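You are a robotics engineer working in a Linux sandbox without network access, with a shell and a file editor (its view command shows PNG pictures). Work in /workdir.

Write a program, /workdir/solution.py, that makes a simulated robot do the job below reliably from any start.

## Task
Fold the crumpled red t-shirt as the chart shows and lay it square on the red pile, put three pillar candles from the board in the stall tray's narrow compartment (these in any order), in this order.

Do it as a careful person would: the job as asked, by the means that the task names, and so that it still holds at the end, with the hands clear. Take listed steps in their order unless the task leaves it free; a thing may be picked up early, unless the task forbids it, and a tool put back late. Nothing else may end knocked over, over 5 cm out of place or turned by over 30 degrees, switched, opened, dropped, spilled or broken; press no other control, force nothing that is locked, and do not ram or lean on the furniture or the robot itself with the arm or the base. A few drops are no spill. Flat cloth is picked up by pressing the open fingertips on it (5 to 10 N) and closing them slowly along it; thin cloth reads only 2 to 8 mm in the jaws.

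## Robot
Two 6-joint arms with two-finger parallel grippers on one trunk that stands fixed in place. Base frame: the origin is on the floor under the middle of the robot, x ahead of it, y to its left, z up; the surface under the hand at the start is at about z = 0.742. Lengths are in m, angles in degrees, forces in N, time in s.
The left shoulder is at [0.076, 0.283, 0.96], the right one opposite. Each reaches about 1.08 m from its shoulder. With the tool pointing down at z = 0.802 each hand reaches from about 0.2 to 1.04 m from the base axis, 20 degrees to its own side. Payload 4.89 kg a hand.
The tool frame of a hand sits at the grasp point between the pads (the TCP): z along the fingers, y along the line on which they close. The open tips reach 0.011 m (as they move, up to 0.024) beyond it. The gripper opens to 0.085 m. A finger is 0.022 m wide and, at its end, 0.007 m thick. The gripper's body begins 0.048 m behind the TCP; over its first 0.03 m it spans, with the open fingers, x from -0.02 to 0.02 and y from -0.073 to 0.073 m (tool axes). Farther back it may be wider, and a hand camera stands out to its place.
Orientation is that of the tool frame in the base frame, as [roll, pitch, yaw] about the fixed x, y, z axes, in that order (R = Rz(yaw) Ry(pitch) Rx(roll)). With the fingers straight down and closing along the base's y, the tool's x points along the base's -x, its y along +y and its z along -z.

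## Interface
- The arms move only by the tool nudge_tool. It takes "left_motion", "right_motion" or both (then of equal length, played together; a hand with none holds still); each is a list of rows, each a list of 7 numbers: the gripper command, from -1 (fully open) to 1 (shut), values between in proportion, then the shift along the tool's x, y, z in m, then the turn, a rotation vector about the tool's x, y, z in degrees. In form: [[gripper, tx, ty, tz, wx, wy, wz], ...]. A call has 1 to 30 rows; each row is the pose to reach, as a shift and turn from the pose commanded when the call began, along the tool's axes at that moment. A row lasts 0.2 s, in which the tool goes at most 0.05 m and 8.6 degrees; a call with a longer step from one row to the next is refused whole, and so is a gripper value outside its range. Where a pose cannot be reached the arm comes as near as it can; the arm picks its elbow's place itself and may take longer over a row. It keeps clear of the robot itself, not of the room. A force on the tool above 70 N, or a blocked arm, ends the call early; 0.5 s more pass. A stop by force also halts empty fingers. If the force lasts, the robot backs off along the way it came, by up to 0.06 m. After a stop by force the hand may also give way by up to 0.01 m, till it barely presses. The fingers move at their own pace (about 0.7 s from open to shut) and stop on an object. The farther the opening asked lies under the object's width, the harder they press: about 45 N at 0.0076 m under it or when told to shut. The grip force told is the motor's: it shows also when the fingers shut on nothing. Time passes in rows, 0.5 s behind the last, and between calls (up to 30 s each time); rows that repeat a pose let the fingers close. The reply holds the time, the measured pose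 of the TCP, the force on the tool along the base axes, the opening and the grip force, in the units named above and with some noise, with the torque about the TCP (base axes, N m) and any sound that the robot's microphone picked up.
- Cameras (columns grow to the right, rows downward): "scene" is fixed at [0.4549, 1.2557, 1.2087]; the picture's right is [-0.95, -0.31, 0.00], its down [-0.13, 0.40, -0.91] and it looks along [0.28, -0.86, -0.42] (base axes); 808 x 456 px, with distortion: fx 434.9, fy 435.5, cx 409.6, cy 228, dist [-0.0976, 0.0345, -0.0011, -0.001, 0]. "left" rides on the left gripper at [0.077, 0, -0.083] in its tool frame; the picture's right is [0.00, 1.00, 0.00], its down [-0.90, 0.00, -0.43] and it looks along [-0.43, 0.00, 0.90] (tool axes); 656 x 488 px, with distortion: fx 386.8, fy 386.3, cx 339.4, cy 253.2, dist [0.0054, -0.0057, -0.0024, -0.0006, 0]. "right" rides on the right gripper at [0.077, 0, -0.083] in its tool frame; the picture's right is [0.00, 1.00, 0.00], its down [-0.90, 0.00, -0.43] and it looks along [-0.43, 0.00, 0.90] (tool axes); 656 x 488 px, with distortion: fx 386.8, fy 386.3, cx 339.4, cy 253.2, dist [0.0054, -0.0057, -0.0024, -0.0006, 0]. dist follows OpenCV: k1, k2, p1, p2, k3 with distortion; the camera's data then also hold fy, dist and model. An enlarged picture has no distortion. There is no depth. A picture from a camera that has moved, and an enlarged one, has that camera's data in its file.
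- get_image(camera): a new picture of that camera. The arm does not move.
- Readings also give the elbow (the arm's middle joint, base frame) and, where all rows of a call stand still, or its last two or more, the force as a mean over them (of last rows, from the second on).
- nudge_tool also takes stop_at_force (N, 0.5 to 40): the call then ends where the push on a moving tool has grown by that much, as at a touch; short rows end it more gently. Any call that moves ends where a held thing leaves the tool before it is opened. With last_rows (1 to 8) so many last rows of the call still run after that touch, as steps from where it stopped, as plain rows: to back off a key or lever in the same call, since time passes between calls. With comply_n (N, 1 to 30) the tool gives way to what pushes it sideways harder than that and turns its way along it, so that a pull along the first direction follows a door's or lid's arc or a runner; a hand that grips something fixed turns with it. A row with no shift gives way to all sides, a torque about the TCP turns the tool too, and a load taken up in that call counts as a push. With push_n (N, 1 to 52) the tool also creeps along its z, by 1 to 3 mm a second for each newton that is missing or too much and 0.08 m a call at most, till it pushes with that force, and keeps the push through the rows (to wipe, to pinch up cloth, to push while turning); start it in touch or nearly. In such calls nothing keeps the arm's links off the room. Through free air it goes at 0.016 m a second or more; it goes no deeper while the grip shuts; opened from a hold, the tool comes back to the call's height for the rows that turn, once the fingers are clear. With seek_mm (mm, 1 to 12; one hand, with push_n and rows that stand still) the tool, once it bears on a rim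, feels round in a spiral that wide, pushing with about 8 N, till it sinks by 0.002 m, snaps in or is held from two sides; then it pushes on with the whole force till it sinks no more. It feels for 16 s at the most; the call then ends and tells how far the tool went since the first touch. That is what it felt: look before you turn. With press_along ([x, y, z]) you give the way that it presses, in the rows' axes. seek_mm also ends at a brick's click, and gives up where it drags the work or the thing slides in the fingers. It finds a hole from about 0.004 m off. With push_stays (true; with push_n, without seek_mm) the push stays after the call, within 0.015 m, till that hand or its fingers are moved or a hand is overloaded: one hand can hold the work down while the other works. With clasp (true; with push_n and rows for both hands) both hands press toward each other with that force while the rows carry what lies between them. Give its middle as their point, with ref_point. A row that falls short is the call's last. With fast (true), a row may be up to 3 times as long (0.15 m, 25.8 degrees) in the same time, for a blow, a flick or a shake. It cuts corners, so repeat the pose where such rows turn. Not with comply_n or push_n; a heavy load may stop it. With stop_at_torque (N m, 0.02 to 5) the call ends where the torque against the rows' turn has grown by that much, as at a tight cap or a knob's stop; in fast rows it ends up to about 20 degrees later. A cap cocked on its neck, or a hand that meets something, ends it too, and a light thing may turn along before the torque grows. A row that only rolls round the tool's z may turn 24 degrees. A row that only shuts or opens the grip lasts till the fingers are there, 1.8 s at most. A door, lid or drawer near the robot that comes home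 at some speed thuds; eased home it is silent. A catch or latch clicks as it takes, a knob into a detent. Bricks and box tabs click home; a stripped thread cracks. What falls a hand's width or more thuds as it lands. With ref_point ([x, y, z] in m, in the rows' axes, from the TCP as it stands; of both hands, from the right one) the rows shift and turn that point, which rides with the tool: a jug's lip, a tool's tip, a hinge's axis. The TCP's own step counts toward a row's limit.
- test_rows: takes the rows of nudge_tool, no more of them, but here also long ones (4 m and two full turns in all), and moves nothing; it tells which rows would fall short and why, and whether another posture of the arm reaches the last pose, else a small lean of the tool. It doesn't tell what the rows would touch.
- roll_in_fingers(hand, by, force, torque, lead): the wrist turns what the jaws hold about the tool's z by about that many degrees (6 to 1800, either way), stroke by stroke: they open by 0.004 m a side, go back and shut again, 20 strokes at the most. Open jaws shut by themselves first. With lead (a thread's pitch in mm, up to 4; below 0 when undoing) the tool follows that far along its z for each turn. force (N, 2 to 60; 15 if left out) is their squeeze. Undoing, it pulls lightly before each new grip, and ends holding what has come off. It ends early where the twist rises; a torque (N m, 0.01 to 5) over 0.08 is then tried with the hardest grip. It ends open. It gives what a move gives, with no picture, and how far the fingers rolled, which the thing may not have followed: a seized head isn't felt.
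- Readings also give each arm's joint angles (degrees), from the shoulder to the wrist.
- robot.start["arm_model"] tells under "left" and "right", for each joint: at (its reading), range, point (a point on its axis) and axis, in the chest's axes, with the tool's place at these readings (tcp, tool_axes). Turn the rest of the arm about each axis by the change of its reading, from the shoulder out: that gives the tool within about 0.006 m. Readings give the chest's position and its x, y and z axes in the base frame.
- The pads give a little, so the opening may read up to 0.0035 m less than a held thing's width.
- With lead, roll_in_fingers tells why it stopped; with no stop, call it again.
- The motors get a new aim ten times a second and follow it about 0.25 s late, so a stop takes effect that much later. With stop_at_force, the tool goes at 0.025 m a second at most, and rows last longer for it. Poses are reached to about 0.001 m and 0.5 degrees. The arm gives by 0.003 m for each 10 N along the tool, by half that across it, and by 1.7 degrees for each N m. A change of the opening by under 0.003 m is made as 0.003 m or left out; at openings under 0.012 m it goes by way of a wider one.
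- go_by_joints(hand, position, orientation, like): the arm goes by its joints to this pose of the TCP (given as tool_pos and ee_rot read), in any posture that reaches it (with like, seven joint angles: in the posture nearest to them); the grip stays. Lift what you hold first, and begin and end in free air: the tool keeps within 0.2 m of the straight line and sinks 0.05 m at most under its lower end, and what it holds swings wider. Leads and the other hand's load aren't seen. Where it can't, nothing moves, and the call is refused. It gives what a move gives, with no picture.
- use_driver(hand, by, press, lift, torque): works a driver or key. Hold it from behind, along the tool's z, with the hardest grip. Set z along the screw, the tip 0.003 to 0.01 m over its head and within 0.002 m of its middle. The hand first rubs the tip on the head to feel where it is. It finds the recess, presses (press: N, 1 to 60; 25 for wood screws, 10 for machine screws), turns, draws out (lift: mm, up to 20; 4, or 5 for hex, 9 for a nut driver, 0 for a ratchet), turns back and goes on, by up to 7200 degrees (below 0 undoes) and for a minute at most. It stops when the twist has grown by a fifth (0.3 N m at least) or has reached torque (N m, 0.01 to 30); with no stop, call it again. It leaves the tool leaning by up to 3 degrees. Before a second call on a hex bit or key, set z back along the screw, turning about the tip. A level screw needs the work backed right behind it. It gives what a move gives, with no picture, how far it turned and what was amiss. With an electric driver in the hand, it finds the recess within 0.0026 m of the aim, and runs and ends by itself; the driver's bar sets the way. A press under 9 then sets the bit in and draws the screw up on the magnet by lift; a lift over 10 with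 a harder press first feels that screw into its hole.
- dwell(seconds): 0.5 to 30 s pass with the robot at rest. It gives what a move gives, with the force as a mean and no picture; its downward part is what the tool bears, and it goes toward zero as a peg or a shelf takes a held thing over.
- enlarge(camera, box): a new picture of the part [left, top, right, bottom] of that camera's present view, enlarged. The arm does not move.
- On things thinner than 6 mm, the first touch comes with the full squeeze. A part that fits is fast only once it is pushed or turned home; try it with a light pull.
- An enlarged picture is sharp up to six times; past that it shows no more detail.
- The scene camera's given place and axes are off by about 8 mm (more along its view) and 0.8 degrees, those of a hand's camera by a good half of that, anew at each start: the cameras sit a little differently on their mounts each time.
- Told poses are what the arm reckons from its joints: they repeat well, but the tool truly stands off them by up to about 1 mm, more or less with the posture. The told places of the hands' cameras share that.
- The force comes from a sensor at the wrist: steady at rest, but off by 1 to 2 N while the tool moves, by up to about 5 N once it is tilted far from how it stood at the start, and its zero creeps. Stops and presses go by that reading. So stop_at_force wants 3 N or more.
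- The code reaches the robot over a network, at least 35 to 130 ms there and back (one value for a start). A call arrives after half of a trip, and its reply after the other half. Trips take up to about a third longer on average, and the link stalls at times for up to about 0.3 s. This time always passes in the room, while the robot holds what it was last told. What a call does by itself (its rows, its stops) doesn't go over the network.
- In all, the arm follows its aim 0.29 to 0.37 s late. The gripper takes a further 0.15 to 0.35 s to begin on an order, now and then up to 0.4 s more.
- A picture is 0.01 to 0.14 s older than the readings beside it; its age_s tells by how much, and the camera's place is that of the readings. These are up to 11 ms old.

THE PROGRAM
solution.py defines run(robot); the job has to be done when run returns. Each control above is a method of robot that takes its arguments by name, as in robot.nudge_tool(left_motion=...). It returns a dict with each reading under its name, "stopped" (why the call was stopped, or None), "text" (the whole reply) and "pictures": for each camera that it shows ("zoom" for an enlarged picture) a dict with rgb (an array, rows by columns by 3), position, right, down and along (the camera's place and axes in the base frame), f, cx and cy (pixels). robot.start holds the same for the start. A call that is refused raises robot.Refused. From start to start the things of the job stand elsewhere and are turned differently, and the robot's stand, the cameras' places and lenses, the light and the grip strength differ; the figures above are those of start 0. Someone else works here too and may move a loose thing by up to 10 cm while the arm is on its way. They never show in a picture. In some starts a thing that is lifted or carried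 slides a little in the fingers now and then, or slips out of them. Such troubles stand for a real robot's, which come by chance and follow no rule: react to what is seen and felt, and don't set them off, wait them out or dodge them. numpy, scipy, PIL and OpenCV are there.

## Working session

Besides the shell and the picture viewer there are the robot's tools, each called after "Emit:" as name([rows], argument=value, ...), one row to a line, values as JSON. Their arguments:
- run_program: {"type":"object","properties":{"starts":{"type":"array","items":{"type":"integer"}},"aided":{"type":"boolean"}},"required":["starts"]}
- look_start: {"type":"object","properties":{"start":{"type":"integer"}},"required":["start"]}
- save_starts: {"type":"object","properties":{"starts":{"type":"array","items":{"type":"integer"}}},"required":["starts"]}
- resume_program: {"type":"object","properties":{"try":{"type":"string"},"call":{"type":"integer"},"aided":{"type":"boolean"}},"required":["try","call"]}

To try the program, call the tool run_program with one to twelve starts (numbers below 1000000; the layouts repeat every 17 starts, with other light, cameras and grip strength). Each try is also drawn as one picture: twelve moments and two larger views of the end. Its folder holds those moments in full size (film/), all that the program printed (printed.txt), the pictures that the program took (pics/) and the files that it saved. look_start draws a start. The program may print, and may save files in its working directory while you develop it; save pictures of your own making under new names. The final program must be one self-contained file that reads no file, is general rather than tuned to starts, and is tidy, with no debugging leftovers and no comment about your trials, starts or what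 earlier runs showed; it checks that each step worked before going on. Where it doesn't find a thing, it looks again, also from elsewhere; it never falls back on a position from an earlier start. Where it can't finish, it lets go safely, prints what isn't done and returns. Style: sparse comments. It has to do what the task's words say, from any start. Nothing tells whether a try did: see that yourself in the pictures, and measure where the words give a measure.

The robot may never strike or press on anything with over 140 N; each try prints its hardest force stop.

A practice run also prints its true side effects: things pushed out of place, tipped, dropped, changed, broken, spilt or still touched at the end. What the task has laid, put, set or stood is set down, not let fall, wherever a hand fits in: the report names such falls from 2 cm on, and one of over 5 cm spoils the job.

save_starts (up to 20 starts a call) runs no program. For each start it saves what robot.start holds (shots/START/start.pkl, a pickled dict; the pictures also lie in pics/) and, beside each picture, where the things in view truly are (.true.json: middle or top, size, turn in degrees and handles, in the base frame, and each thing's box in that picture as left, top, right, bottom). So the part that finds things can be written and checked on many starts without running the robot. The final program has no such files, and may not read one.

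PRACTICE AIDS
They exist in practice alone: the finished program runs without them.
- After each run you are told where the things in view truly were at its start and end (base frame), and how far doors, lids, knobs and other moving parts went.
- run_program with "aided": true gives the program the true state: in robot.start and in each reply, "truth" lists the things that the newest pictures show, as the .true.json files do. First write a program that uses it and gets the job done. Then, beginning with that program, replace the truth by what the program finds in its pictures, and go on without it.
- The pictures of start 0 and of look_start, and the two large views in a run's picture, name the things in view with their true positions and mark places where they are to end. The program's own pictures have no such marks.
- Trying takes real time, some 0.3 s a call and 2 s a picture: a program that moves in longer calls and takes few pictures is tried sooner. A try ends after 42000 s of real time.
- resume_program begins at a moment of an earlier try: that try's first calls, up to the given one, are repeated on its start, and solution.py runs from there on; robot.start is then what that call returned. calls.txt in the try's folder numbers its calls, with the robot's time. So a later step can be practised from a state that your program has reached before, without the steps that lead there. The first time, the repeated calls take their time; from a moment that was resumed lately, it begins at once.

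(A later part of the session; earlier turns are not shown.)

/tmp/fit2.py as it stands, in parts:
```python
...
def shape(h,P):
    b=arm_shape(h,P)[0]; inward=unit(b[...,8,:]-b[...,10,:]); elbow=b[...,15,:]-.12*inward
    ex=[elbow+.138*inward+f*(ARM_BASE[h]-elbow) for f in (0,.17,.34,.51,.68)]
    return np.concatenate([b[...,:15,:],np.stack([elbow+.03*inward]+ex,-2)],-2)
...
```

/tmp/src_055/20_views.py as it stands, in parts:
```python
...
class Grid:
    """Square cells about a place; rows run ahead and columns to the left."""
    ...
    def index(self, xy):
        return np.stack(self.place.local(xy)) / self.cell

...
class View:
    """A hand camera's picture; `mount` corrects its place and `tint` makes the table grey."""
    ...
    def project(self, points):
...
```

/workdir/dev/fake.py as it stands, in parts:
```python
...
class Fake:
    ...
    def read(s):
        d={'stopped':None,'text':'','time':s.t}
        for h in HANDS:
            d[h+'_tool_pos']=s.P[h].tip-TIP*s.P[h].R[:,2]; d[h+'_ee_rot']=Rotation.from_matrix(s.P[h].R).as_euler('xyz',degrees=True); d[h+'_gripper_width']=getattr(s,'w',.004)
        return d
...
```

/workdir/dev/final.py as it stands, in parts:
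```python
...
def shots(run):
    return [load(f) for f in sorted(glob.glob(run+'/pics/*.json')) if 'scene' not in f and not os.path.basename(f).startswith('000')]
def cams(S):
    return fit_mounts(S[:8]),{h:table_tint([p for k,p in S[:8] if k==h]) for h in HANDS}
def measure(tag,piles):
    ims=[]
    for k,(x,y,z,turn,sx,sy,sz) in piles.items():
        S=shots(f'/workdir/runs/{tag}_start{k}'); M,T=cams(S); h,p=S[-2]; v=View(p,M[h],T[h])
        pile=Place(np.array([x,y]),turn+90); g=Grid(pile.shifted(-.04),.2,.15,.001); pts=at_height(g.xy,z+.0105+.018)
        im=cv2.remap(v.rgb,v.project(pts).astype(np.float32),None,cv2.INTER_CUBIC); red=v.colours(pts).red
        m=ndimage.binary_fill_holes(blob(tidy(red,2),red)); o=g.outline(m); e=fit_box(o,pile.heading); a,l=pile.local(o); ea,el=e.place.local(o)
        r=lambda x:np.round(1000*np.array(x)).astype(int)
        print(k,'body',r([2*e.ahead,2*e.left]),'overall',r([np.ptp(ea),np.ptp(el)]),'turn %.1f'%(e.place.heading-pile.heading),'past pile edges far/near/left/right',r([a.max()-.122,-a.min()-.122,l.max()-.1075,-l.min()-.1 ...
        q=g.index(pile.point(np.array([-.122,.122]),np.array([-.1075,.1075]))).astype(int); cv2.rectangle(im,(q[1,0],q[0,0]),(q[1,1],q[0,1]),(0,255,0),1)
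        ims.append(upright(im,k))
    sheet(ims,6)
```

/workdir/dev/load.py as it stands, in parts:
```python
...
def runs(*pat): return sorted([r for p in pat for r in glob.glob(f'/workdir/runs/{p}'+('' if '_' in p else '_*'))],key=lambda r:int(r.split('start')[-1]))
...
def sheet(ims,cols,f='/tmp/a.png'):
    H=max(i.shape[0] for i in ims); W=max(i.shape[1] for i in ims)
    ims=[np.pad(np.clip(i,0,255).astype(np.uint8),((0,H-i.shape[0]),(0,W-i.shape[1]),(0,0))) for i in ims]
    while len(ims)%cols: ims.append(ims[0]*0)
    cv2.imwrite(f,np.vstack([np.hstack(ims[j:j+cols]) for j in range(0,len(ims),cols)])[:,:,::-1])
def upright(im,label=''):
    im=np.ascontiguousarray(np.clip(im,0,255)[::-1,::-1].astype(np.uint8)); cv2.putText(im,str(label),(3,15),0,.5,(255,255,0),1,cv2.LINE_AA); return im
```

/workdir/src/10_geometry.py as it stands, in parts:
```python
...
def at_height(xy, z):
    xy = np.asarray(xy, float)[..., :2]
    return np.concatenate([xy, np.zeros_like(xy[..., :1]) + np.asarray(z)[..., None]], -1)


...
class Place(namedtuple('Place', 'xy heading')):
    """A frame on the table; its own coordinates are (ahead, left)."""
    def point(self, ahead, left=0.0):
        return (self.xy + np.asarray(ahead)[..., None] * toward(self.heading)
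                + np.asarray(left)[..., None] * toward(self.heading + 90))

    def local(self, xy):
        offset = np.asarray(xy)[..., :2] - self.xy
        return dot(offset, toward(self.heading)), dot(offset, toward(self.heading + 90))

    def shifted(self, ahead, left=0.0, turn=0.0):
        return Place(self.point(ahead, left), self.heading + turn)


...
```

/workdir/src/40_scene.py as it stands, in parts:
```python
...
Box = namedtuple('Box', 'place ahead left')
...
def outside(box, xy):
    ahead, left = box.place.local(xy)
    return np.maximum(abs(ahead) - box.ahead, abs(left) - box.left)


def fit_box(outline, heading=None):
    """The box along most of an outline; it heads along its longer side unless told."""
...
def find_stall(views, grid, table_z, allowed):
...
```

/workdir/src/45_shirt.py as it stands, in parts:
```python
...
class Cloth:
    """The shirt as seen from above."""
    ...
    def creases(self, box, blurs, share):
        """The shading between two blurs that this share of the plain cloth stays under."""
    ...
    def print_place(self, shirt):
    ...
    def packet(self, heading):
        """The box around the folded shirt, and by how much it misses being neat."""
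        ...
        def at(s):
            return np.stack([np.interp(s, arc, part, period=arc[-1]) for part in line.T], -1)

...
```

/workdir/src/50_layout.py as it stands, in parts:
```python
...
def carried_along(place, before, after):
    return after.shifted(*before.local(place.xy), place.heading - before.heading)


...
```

View /tmp/b.png

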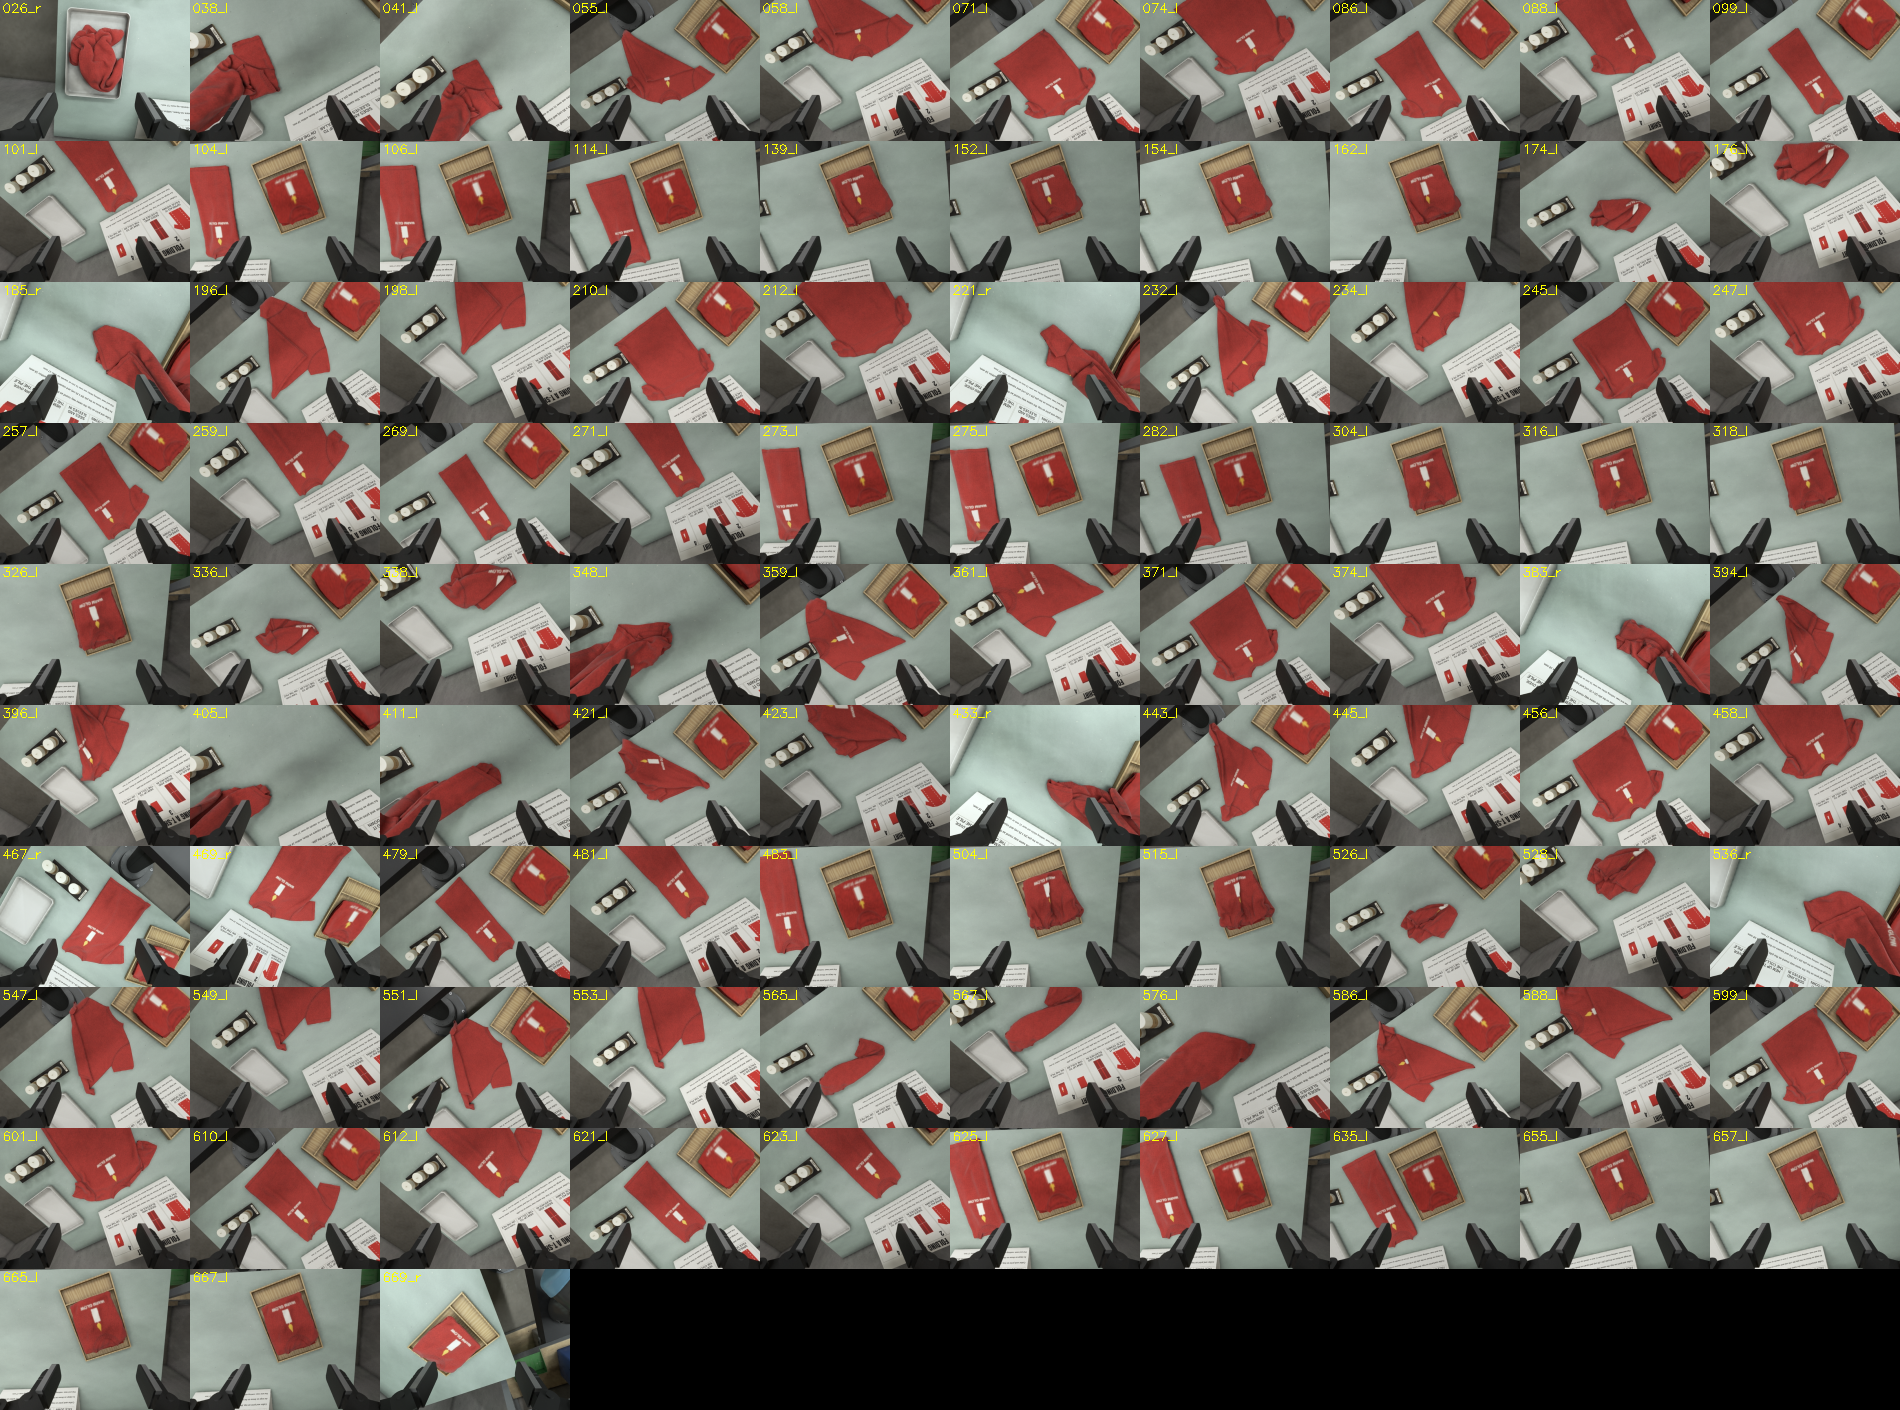

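View /tmp/c.png

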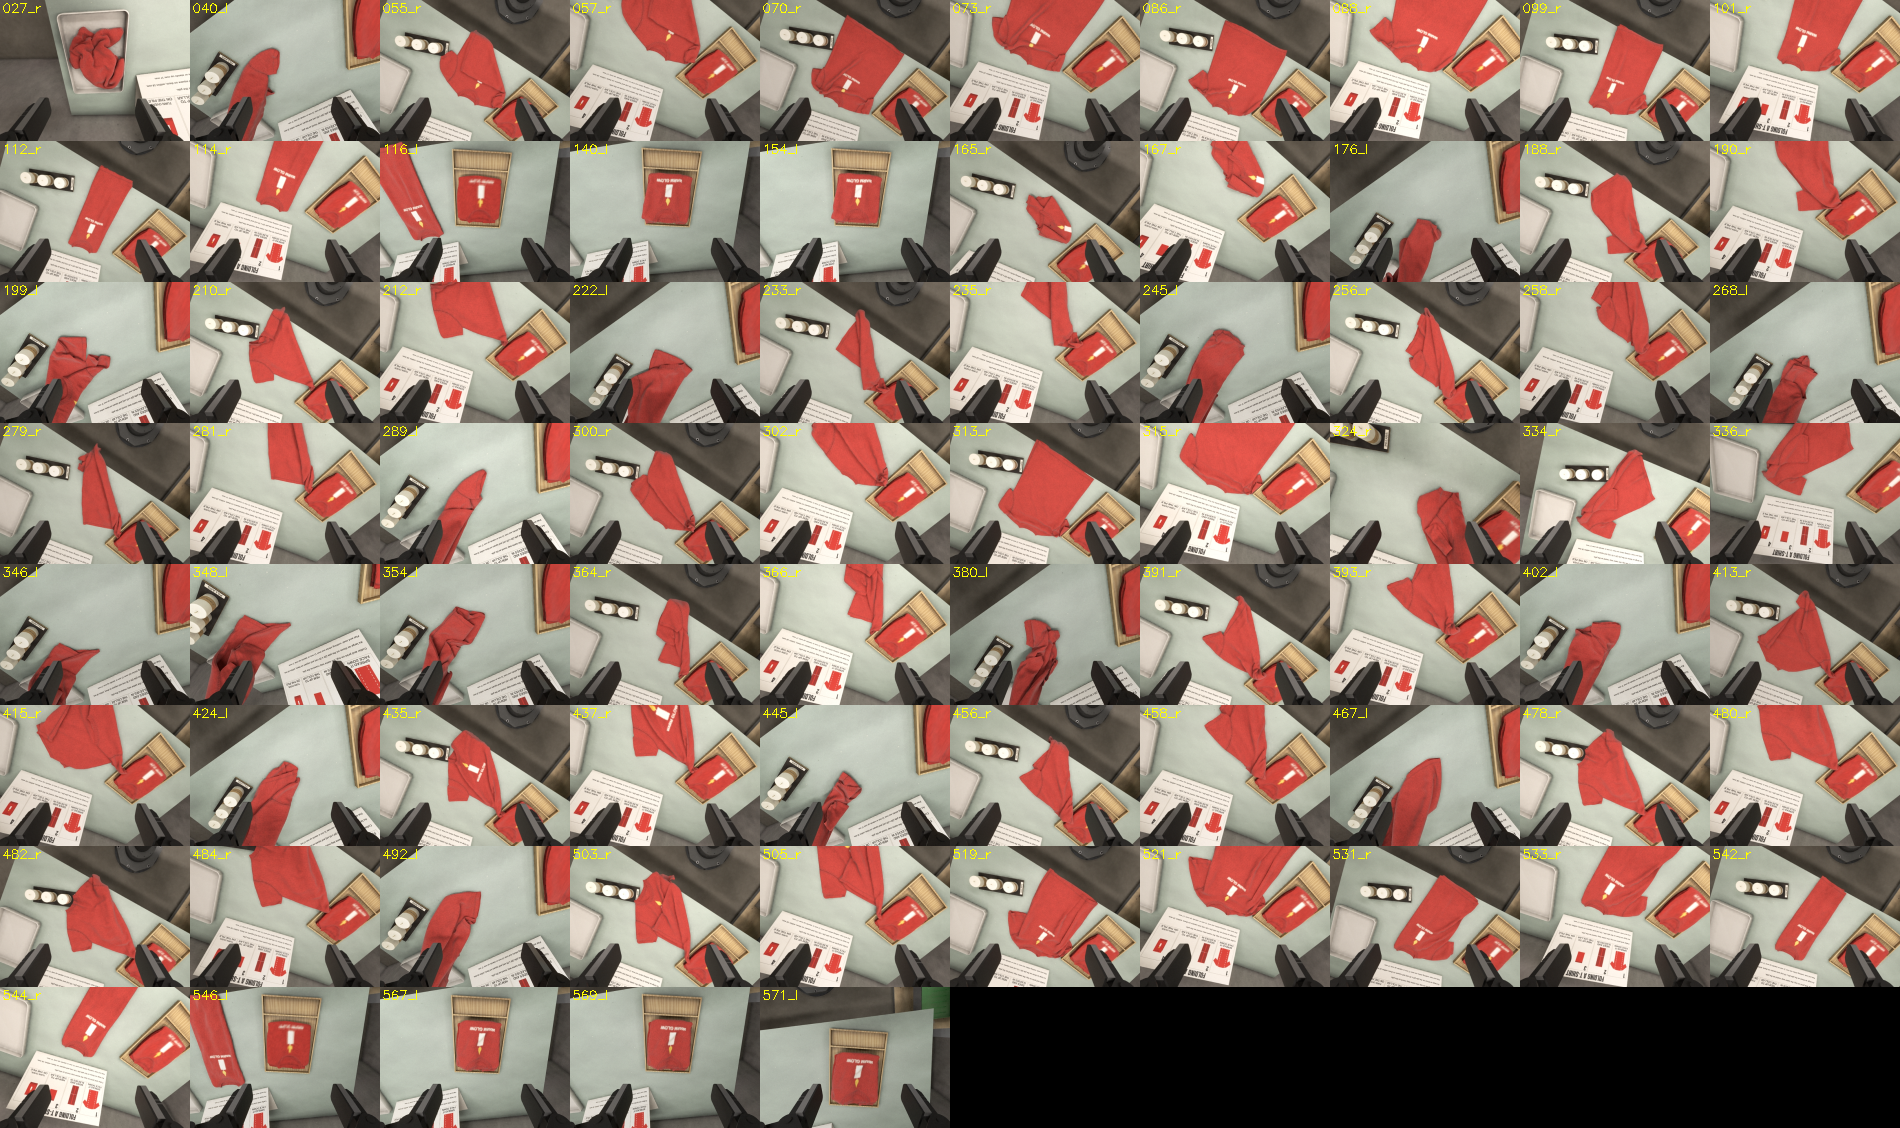

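View /tmp/a.png

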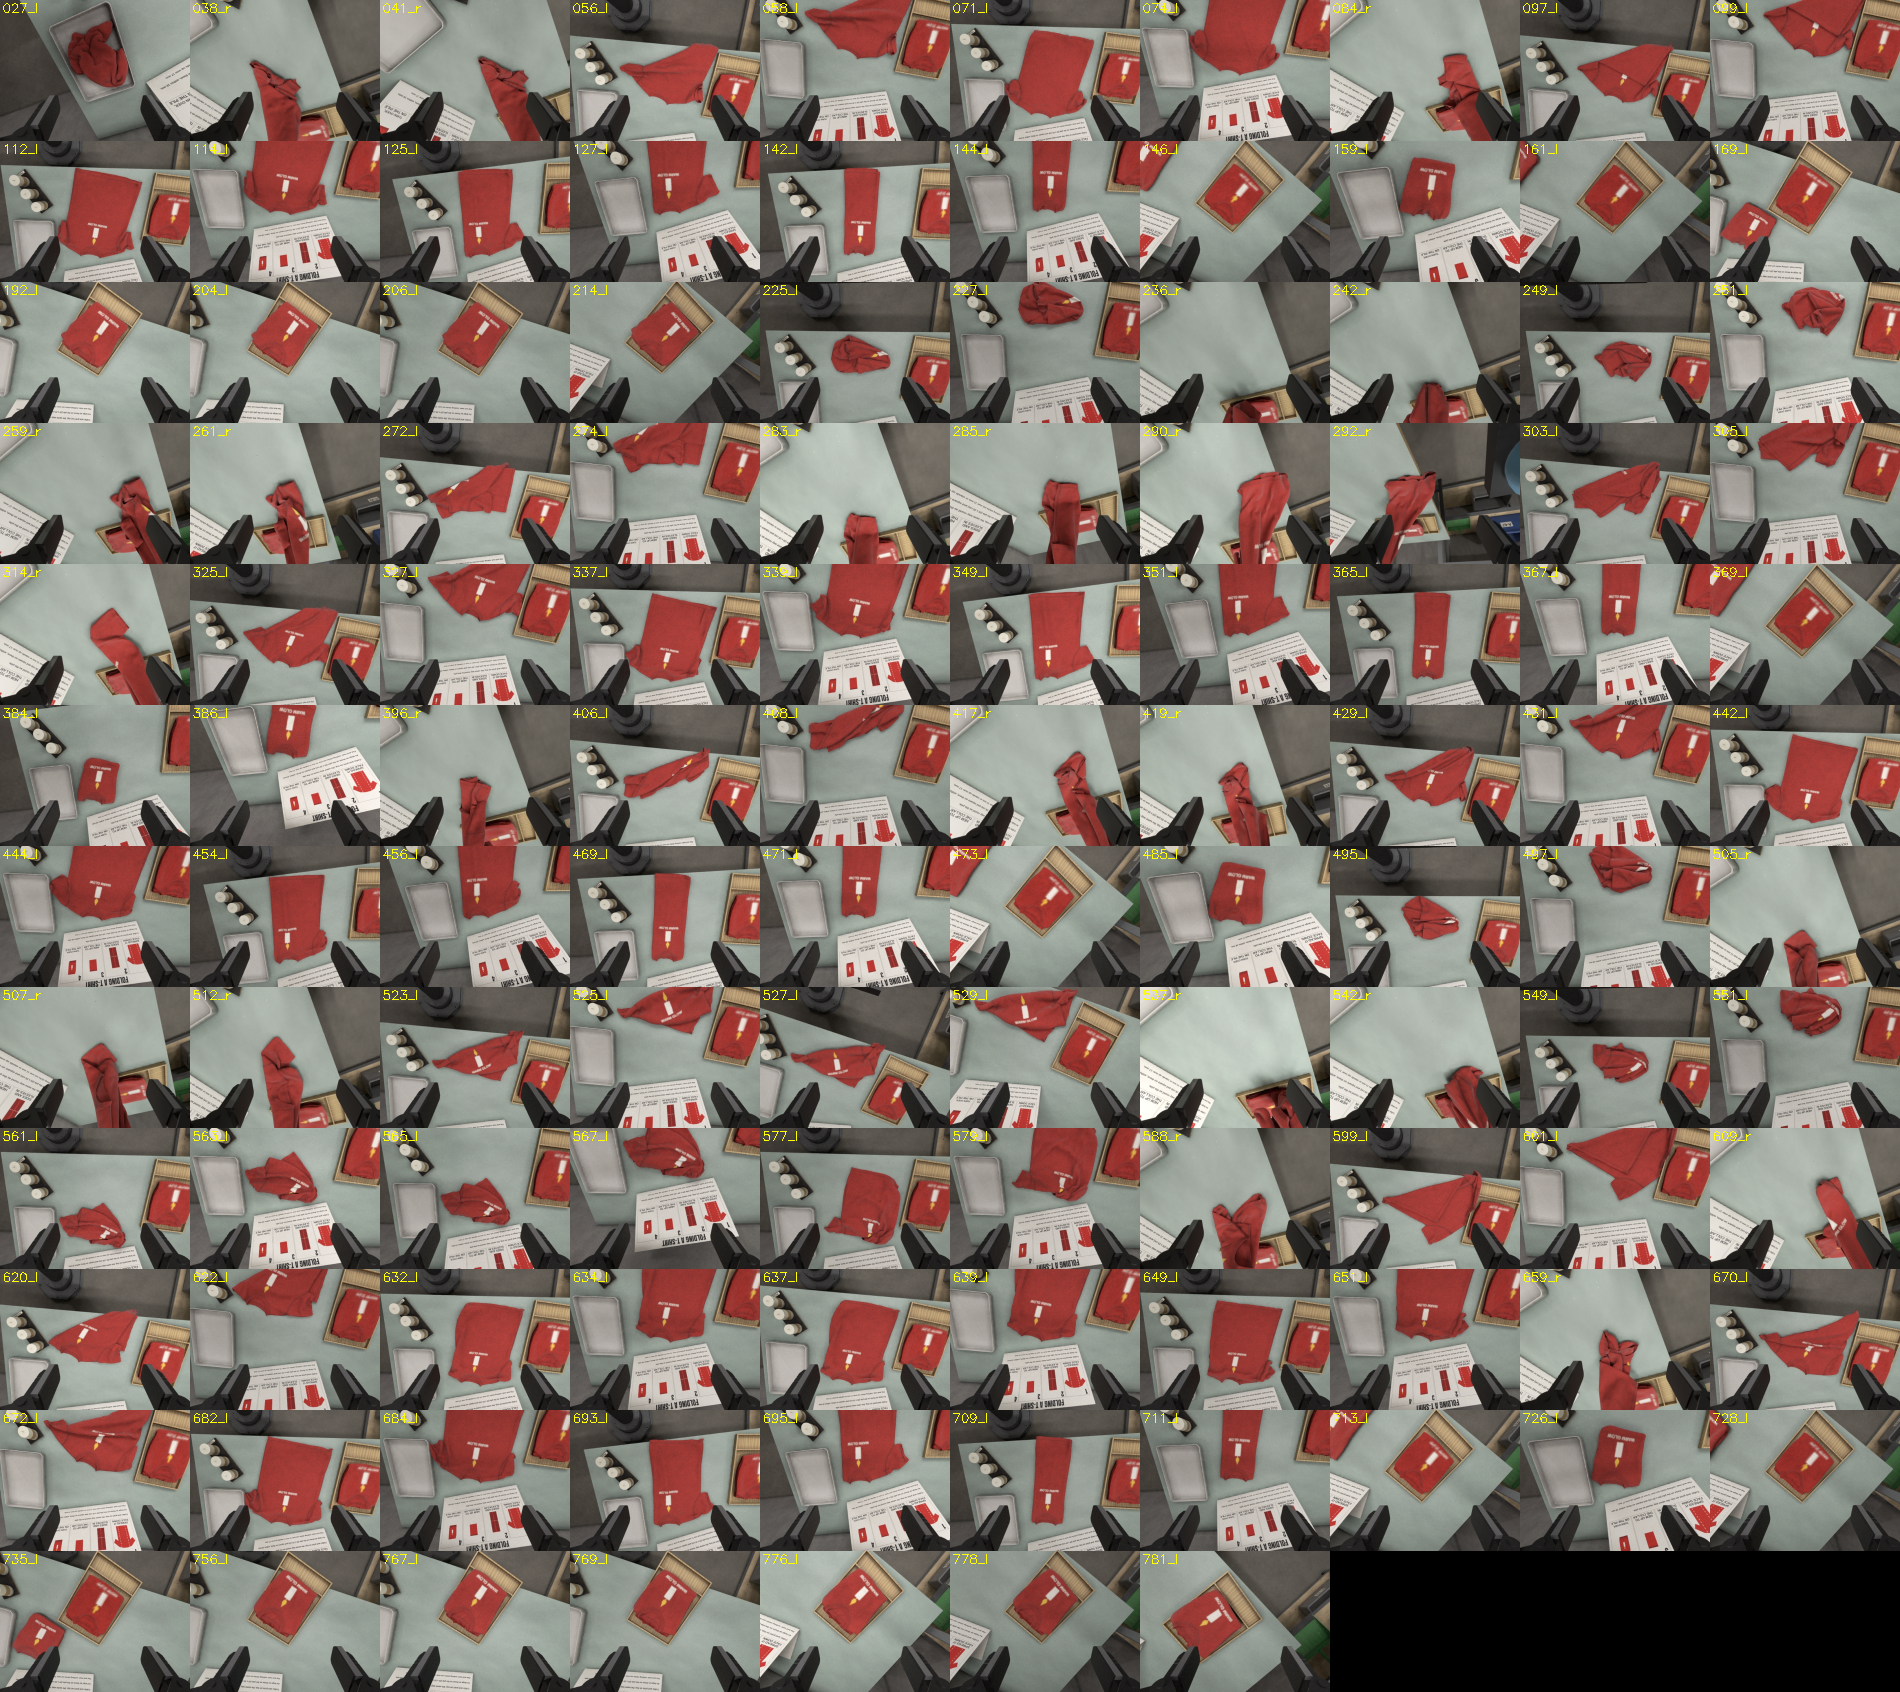

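```bash
cd /workdir; grep -n "PILE_TOP =\|def find_stall" -A0 src/*.py; sed -n '/^def find_stall/,/^def [a-z_]*(/p' src/40_scene.py; sed -n '/^def fit_box/,/^def [a-z_]*(/p' src/*.py; sed -n 1,30p src/40_scene.py; sed -n '/^class View/,/^def [a-z_]*(/p' src/20_views.py; cat dev/load.py; ls runs/078_start353/pics | head -60 | tr '\n' ' '; sed -n 95,135p runs/078_start353/calls.txt | tr '\n' ';'
```

```text
src/40_scene.py:10:PILE_TOP = 0.047
--
src/40_scene.py:62:def find_stall(views, grid, table_z, allowed):
def find_stall(views, grid, table_z, allowed):
    def filled(z, test):
        return ndimage.binary_fill_holes(tidy(agreed(views, grid, table_z + z, test), 2))

    wood = agreed(views, grid, table_z + TRAY_RIM, lambda c: c.wood)
    solid = filled(0.002, lambda c: c.wood | c.red) & filled(TRAY_RIM, lambda c: c.wood | c.red)
    tray = blob(tidy(solid & allowed, 3), wood)
    red = tray & filled(0.03, lambda c: c.red) & filled(0.04, lambda c: c.red)
    pile = blob(red, red)
    if pile.sum() * grid.cell ** 2 < 0.03 or (tray & ~pile).sum() * grid.cell ** 2 < 0.005:
        return None
    place = fit_box(grid.outline(hull(tray))).place
    heading = wrap(place.heading + 180 * (place.local(grid.xy[pile].mean(0))[0] < 0))
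    covered = filled(0.002, lambda c: c.red) | filled(TRAY_RIM, lambda c: c.red)
    whole = blob(solid & allowed & (grid.depth(hull(tray)) > -0.02), tray)
    rim = grid.outline(whole)
    rim = rim[(grid.sample(grid.depth(covered), rim) < -0.004)
              & (grid.sample(grid.depth(hull(tidy(whole & ~covered))), rim) < 0.002 + grid.cell)]
    if len(rim) * grid.cell < 0.2:
        return None
    box = fit_box(rim, heading)
    if abs(box.left - TRAY_HALF[1]) > 0.012 or box.ahead > TRAY_HALF[0] + 0.012:
        return None
    # The pile may hide the far rim.
    place = box.place.shifted(np.subtract(*TRAY_HALF) + box.left - box.ahead)
    return Stall(place, fit_box(grid.outline(pile), place.heading))


def find_candles(view, grid, top_z, sure=0.9):
def fit_box(outline, heading=None):
    """The box along most of an outline; it heads along its longer side unless told."""
    middle, size, angle = cv2.minAreaRect(np.float32(outline))
    if heading is None:
        heading = angle + 90 * (size[1] > size[0])
    quarters = round((heading - angle) / 90)
    start = [*middle, angle + 90 * quarters, *np.roll(size, quarters) / 2]
    x = optimize.least_squares(lambda x: outside(Box(Place(x[:2], x[2]), *x[3:]), outline), start,
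                               loss='soft_l1', f_scale=0.001, x_scale=[1, 1, 400, 1, 1]).x
    return Box(Place(x[:2], x[2]), *x[3:])


def agreed(views, grid, z, test, share=0.49):


# ---------------------------------------------------------------- things on the table

TRAY_HALF = (0.182, 0.122)
TRAY_RIM = 0.022
RIM_WIDTH = 0.006
COMPARTMENT = -0.144  # ahead of the tray's middle
NEAR_RIM = -0.179
PILE_TOP = 0.047
CANDLE_RADIUS = 0.0235
CANDLE_HEIGHT = 0.075
BOARD_TOP = 0.006
SHELF_DEPTH = 0.32  # of the shelves on the wall behind the table
SHELF_HEIGHT = 0.69
LOW_SHELF_DEPTH = 0.25
ROOM = Grid(Place(np.array([0.85, 0.1]), 0), 0.75, 1.1, 0.005)

Box = namedtuple('Box', 'place ahead left')
Stall = namedtuple('Stall', 'tray pile')


def tidy(mask, cells=1):
    return ndimage.binary_opening(ndimage.binary_closing(mask, iterations=cells), iterations=cells)


def blob(mask, weight):
    """The connected part of the mask that holds the most weight."""
    labels, count = ndimage.label(mask)
    sums = ndimage.sum(weight, labels, np.arange(1, count + 1))
class View:
    """A hand camera's picture; `mount` corrects its place and `tint` makes the table grey."""

    def __init__(self, picture, mount=np.zeros(6), tint=np.ones(3)):
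        self.rgb, self.tint = picture['rgb'], tint
        self.K = np.array([[picture['f'], 0, picture['cx']],
                           [0, picture.get('fy', picture['f']), picture['cy']], [0, 0, 1]])
        self.dist = np.array(picture.get('dist', np.zeros(5)), float)
        axes = np.stack([picture['right'], picture['down'], picture['along']], 1)
        self.eye = picture['position'] + axes @ mount[:3]
        self.axes = axes @ turned(mount[3:])

    def project(self, points):
        x, y, z = np.moveaxis((points - self.eye) @ self.axes, -1, 0)
        x, y = x / np.maximum(z, 1e-3), y / np.maximum(z, 1e-3)
        r2 = x * x + y * y
        k1, k2, p1, p2, k3 = self.dist
        gain = 1 + r2 * (k1 + r2 * (k2 + r2 * k3))
        bent = np.stack([x * gain + 2 * p1 * x * y + p2 * (r2 + 2 * x * x),
                         y * gain + 2 * p2 * x * y + p1 * (r2 + 2 * y * y)], -1)
        return np.where(r2[..., None] < 2, bent * self.K.diagonal()[:2] + self.K[:2, 2], -1e3)

    def bearings(self, pixels):
        flat = cv2.undistortPoints(np.array(pixels, float).reshape(-1, 1, 2), self.K, self.dist)
        return unit(at_height(flat[:, 0], 1))

    def shows(self, points):
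        """Inside the picture and clear of the open fingers."""
        u, v = np.moveaxis(self.project(points), -1, 0)
        rows, columns = self.rgb.shape[:2]
        fingers = (v > 0.61 * rows) & (abs(u - self.K[0, 2]) > 0.17 * columns)
        return (u > 1) & (u < columns - 2) & (v > 1) & (v < 0.9 * rows) & ~fingers

    def colours(self, points):
        pixels = self.project(points).astype(np.float32)
        smooth = cv2.GaussianBlur(self.rgb.astype(np.float32), (0, 0), 0.6)
        r, g, b = np.moveaxis((cv2.remap(smooth, pixels, None, cv2.INTER_LINEAR) + 4) / self.tint, -1, 0)
        warm, blue, shown = np.log(r / g), np.log(b / g), self.shows(points)
        return Colours(shown, g, warm,
                       shown & (abs(warm) < 0.035) & (abs(blue) < 0.04) & (g > 65) & (g < 240),
                       shown & (warm > 0.08) & (blue < -0.1) & (warm < -2.2 * blue) & (g > 30),
                       shown & (warm > 0.4) & (warm > -2.2 * blue) & (r > 30))


def table_tint(pictures):
import glob,pickle,sys,os,time,re,json
for _f in sorted(glob.glob('/workdir/src/*.py')): exec(compile(open(_f).read(),_f,'exec'))
np.set_printoptions(precision=4, suppress=True, linewidth=200)
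def pics(run): return [pickle.load(open(f,'rb')) for f in sorted(glob.glob(run+'/p[0-9]*.pkl'))]
def runs(*pat): return sorted([r for p in pat for r in glob.glob(f'/workdir/runs/{p}'+('' if '_' in p else '_*'))],key=lambda r:int(r.split('start')[-1]))
def truth(P):
    T={}
    for p in P:
        for t in p.get('truth') or []:
            L=T.setdefault(t['name'],[]); k=t.get('centre',t.get('top'))
            if not any(np.allclose(k,u.get('centre',u.get('top')),atol=.003) for u in L): L.append(t)
    return T
def sheet(ims,cols,f='/tmp/a.png'):
    H=max(i.shape[0] for i in ims); W=max(i.shape[1] for i in ims)
    ims=[np.pad(np.clip(i,0,255).astype(np.uint8),((0,H-i.shape[0]),(0,W-i.shape[1]),(0,0))) for i in ims]
    while len(ims)%cols: ims.append(ims[0]*0)
    cv2.imwrite(f,np.vstack([np.hstack(ims[j:j+cols]) for j in range(0,len(ims),cols)])[:,:,::-1])
def upright(im,label=''):
    im=np.ascontiguousarray(np.clip(im,0,255)[::-1,::-1].astype(np.uint8)); cv2.putText(im,str(label),(3,15),0,.5,(255,255,0),1,cv2.LINE_AA); return im
000_left.json 000_left.png 000_right.json 000_right.png 000_scene.json 000_scene.png 002_left.json 002_left.png 003_right.json 003_right.png 005_left.json 005_left.png 006_right.json 006_right.png 009_left.json 009_left.png 010_right.json 010_right.png 012_left.json 012_left.png 013_right.json 013_right.png 023_right.json 023_right.png 026_right.json 026_right.png 038_left.json 038_left.png 041_left.json 041_left.png 055_left.json 055_left.png 058_left.json 058_left.png 071_left.json 071_left.png 074_left.json 074_left.png 086_left.json 086_left.png 088_left.json 088_left.png 099_left.json 099_left.png 101_left.json 101_left.png 104_left.json 104_left.png 106_left.json 106_left.png 114_left.json 114_left.png 139_left.json 139_left.png 152_left.json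 152_left.png 154_left.json 154_left.png 162_left.json 162_left.png 95 271.6 s nudge_tool;96 275.0 s nudge_tool;97 277.9 s nudge_tool;98 280.2 s nudge_tool;99 285.1 s nudge_tool;100 287.3 s nudge_tool;101 291.7 s nudge_tool;102 292.8 s nudge_tool;103 297.1 s nudge_tool;104 298.7 s nudge_tool;105 305.4 s nudge_tool;106 308.8 s nudge_tool;107 313.1 s nudge_tool;108 313.2 s get_image;109 318.2 s nudge_tool;110 323.1 s nudge_tool;111 325.3 s nudge_tool;112 329.7 s nudge_tool;113 330.8 s nudge_tool;114 335.2 s nudge_tool;115 337.3 s nudge_tool;116 344.1 s nudge_tool;117 347.4 s nudge_tool;118 351.8 s nudge_tool;119 351.8 s get_image;120 353.1 s nudge_tool;121 353.1 s get_image;122 358.2 s nudge_tool;123 359.6 s nudge_tool;124 361.5 s nudge_tool;125 363.1 s nudge_tool;126 365.2 s nudge_tool;127 370.2 s nudge_tool;128 370.2 s get_image;129 374.0 s nudge_tool;130 377.8 s nudge_tool;131 379.1 s nudge_tool;132 381.9 s nudge_tool;133 386.4 s nudge_tool;134 393.1 s nudge_tool;135 395.2 s nudge_tool;
```

```bash
cd /workdir; cat > dev/packs.py <<'EOF'
exec(open('/workdir/dev/final.py').read())
import types
Z={346:.774,347:.775,348:.77,349:.782,350:.767,351:.767,352:.785,353:.775,354:.769,355:.771,356:.785,357:.772,
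300:.781,301:.774,302:.773,303:.784,304:.767,305:.77,306:.769,307:.782,308:.783,309:.772,310:.771,311:.776}
def packs(tag,k,z):
    run=f'/workdir/runs/{tag}_start{k}'; S=shots(run); M,T=cams(S)
    calls=[l.split() for l in open(run+'/calls.txt')]; at=[i for i,c in enumerate(calls) if c[-1]=='get_image']; gaps=np.diff([0]+at)
    last=None; out=[]
    for i,(h,p) in enumerate(S):
        if i<9: continue
        v=View(p,M[h],T[h]); d=p['along']*np.cos(np.radians(11.5))-p['down']*np.sin(np.radians(11.5)); t=(z-p['position'][2])/d[2]
        if abs(t-.56)>.014: continue
        xy=(p['position']+t*d)[:2]; g=Grid(Place(xy,0),.3,.3,.002)
        al=np.ones(g.xy.shape[:2],bool)
        st=find_stall([v],g,z,al)
        if not st: continue
        if gaps[i]>=10 and i<len(S)-12:
            b=types.SimpleNamespace(z=z,shirt=st.pile.place.xy,off_tray=lambda xy:xy[...,0]*0,off_tall=lambda xy:xy[...,0]*0)
            pile=carried_along(last.pile.place,last.tray,st.tray) if last else st.tray.shifted(.03)
            out.append((i,float(calls[at[i]][1]),v,pile,Cloth([v],b,True)))
        else: last=st
    return out
if 'packs' in sys.argv[0]:
    tag=sys.argv[1]; ims=[]; r=lambda x:np.round(1000*np.array(x)).astype(int)
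    for run in runs(tag):
        k=int(run.split('start')[1]); z=Z[k]-.0355
        for i,t,v,pile,c in packs(tag,k,z):
            e=fit_box(c.outline,pile.heading)
            try: box,fault=c.packet(pile.heading)
            except Setback as ex: box,fault=e,1
            pr=c.print_place(box.place.shifted(box.ahead)); a,l=pile.local(c.outline)
            print(k,i,int(t),'fault',r(fault),'out',r(outside(e,c.outline).max()),'size',r([2*box.ahead,2*box.left]),'ridge',r(c.creases(Box(box.place,.09,.072),[(7,1),(7,3)],.995)),'at',r(pile.local(box.place.xy)),'turn %.1f'%(box.place.heading-pile.heading),'near',r(pile.local(e.place.point(-e.ahead))[0]),'print',r(box.place.local(pr.xy)),r(pile.local(pr.xy)))
            g=Grid(pile,.16,.145,.001); im=cv2.remap(v.rgb,v.project(at_height(g.xy,c.z)).astype(np.float32),None,cv2.INTER_CUBIC)
            q=g.index(pile.point(np.array([-.122,.122]),np.array([-.1075,.1075]))).astype(int); cv2.rectangle(im,(q[1,0],q[0,0]),(q[1,1],q[0,1]),(0,255,0),1)
            ims.append(upright(im,f'{k}:{i} {r(fault)}'))
    sheet(ims,6)
EOF
python3 dev/packs.py 078
```

```text
346 47 764 fault 0 out 8 size [240 210] ridge 13 at [-7 -2] turn -0.8 near -124 print [-35 -11] [-42 -12]
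347 65 1123 fault -7 out 6 size [237 213] ridge 19 at [-6  0] turn 1.7 near -121 print [-53  -7] [-59  -9]
348 29 523 fault 6 out 19 size [240 232] ridge 17 at [-9 -9] turn -0.7 near -128 print [-52  15] [-61   6]
348 30 569 fault 3 out 16 size [241 229] ridge 16 at [-9 -8] turn -0.7 near -128 print [-53  14] [-62   7]
348 120 2460 fault 3 out 16 size [248 221] ridge 21 at [-12   0] turn -1.4 near -131 print [-59 -13] [-71 -11]
348 121 2506 fault 2 out 15 size [248 220] ridge 16 at [-12   0] turn -1.4 near -131 print [-59 -12] [-71 -11]
349 35 626 fault -6 out 7 size [242 208] ridge 22 at [-6 -2] turn 1.2 near -123 print [-56  -4] [-61  -7]
350 22 334 fault 1 out 14 size [241 216] ridge 29 at [-6  4] turn 1.2 near -125 print [-47  -7] [-53  -3]
350 23 374 fault 1 out 14 size [238 216] ridge 27 at [-7  4] turn 1.1 near -125 print [-46  -7] [-54  -3]
350 48 876 fault 1 out 14 size [237 220] ridge 28 at [-5 -4] turn -0.4 near -121 print [-49   7] [-55   3]
351 30 540 fault 0 out 13 size [248 222] ridge 25 at [-3  1] turn 1.4 near -123 print [-59   0] [-61  -1]
352 28 449 fault -5 out 8 size [256 205] ridge 20 at [-16   2] turn -0.3 near -141 print [-50   3] [-66   5]
353 23 313 fault 7 out 17 size [237 236] ridge 63 at [-8 12] turn 0.2 near -123 print [-40 -14] [-48  -2]
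353 24 351 fault 8 out 18 size [235 232] ridge 68 at [-8 13] turn -1.2 near -123 print [-41 -16] [-50  -2]
353 46 783 fault 3 out 16 size [245 221] ridge 21 at [  2 -13] turn 2.6 near -115 print [-44   4] [-43 -11]
353 47 825 fault 5 out 18 size [240 223] ridge 20 at [ -1 -14] turn 2.7 near -115 print [-42   5] [-44 -11]
353 74 1414 fault 24 out 22 size [236 249] ridge 116 at [-8 11] turn -1.0 near -123 print [-64  -4] [-72   9]
353 75 1455 fault 22 out 21 size [236 251] ridge 105 at [-9 11] turn -0.6 near -123 print [-63  -2] [-72   9]
353 97 1898 fault -4 out 9 size [237 208] ridge 22 at [-8  3] turn 1.1 near -124 print [-45   1] [-52   3]
354 22 336 fault -7 out 6 size [237 219] ridge 16 at [-11   2] turn 0.8 near -125 print [-44  -4] [-55  -3]
354 33 424 fault -6 out 7 size [237 220] ridge 20 at [-9 -1] turn -0.3 near -124 print [-44  -2] [-54  -2]
355 22 347 fault 4 out 17 size [242 227] ridge 17 at [ -5 -12] turn 1.2 near -123 print [-53  11] [-59  -3]
355 23 386 fault 4 out 17 size [238 226] ridge 17 at [ -8 -12] turn 1.3 near -123 print [-52  11] [-60  -2]
355 81 1661 fault -3 out 8 size [242 206] ridge 20 at [-4  1] turn 1.5 near -123 print [-49  11] [-54  11]
356 23 322 fault 3 out 16 size [253 208] ridge 11 at [-2 -4] turn 3.1 near -125 print [-50   4] [-52  -4]
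356 24 362 fault -3 out 10 size [242 206] ridge 13 at [-7 -4] turn 1.7 near -126 print [-46   1] [-52  -4]
357 47 941 fault -3 out 10 size [244 224] ridge 14 at [-10  -6] turn -3.4 near -128 print [-43   9] [-53   6]
```

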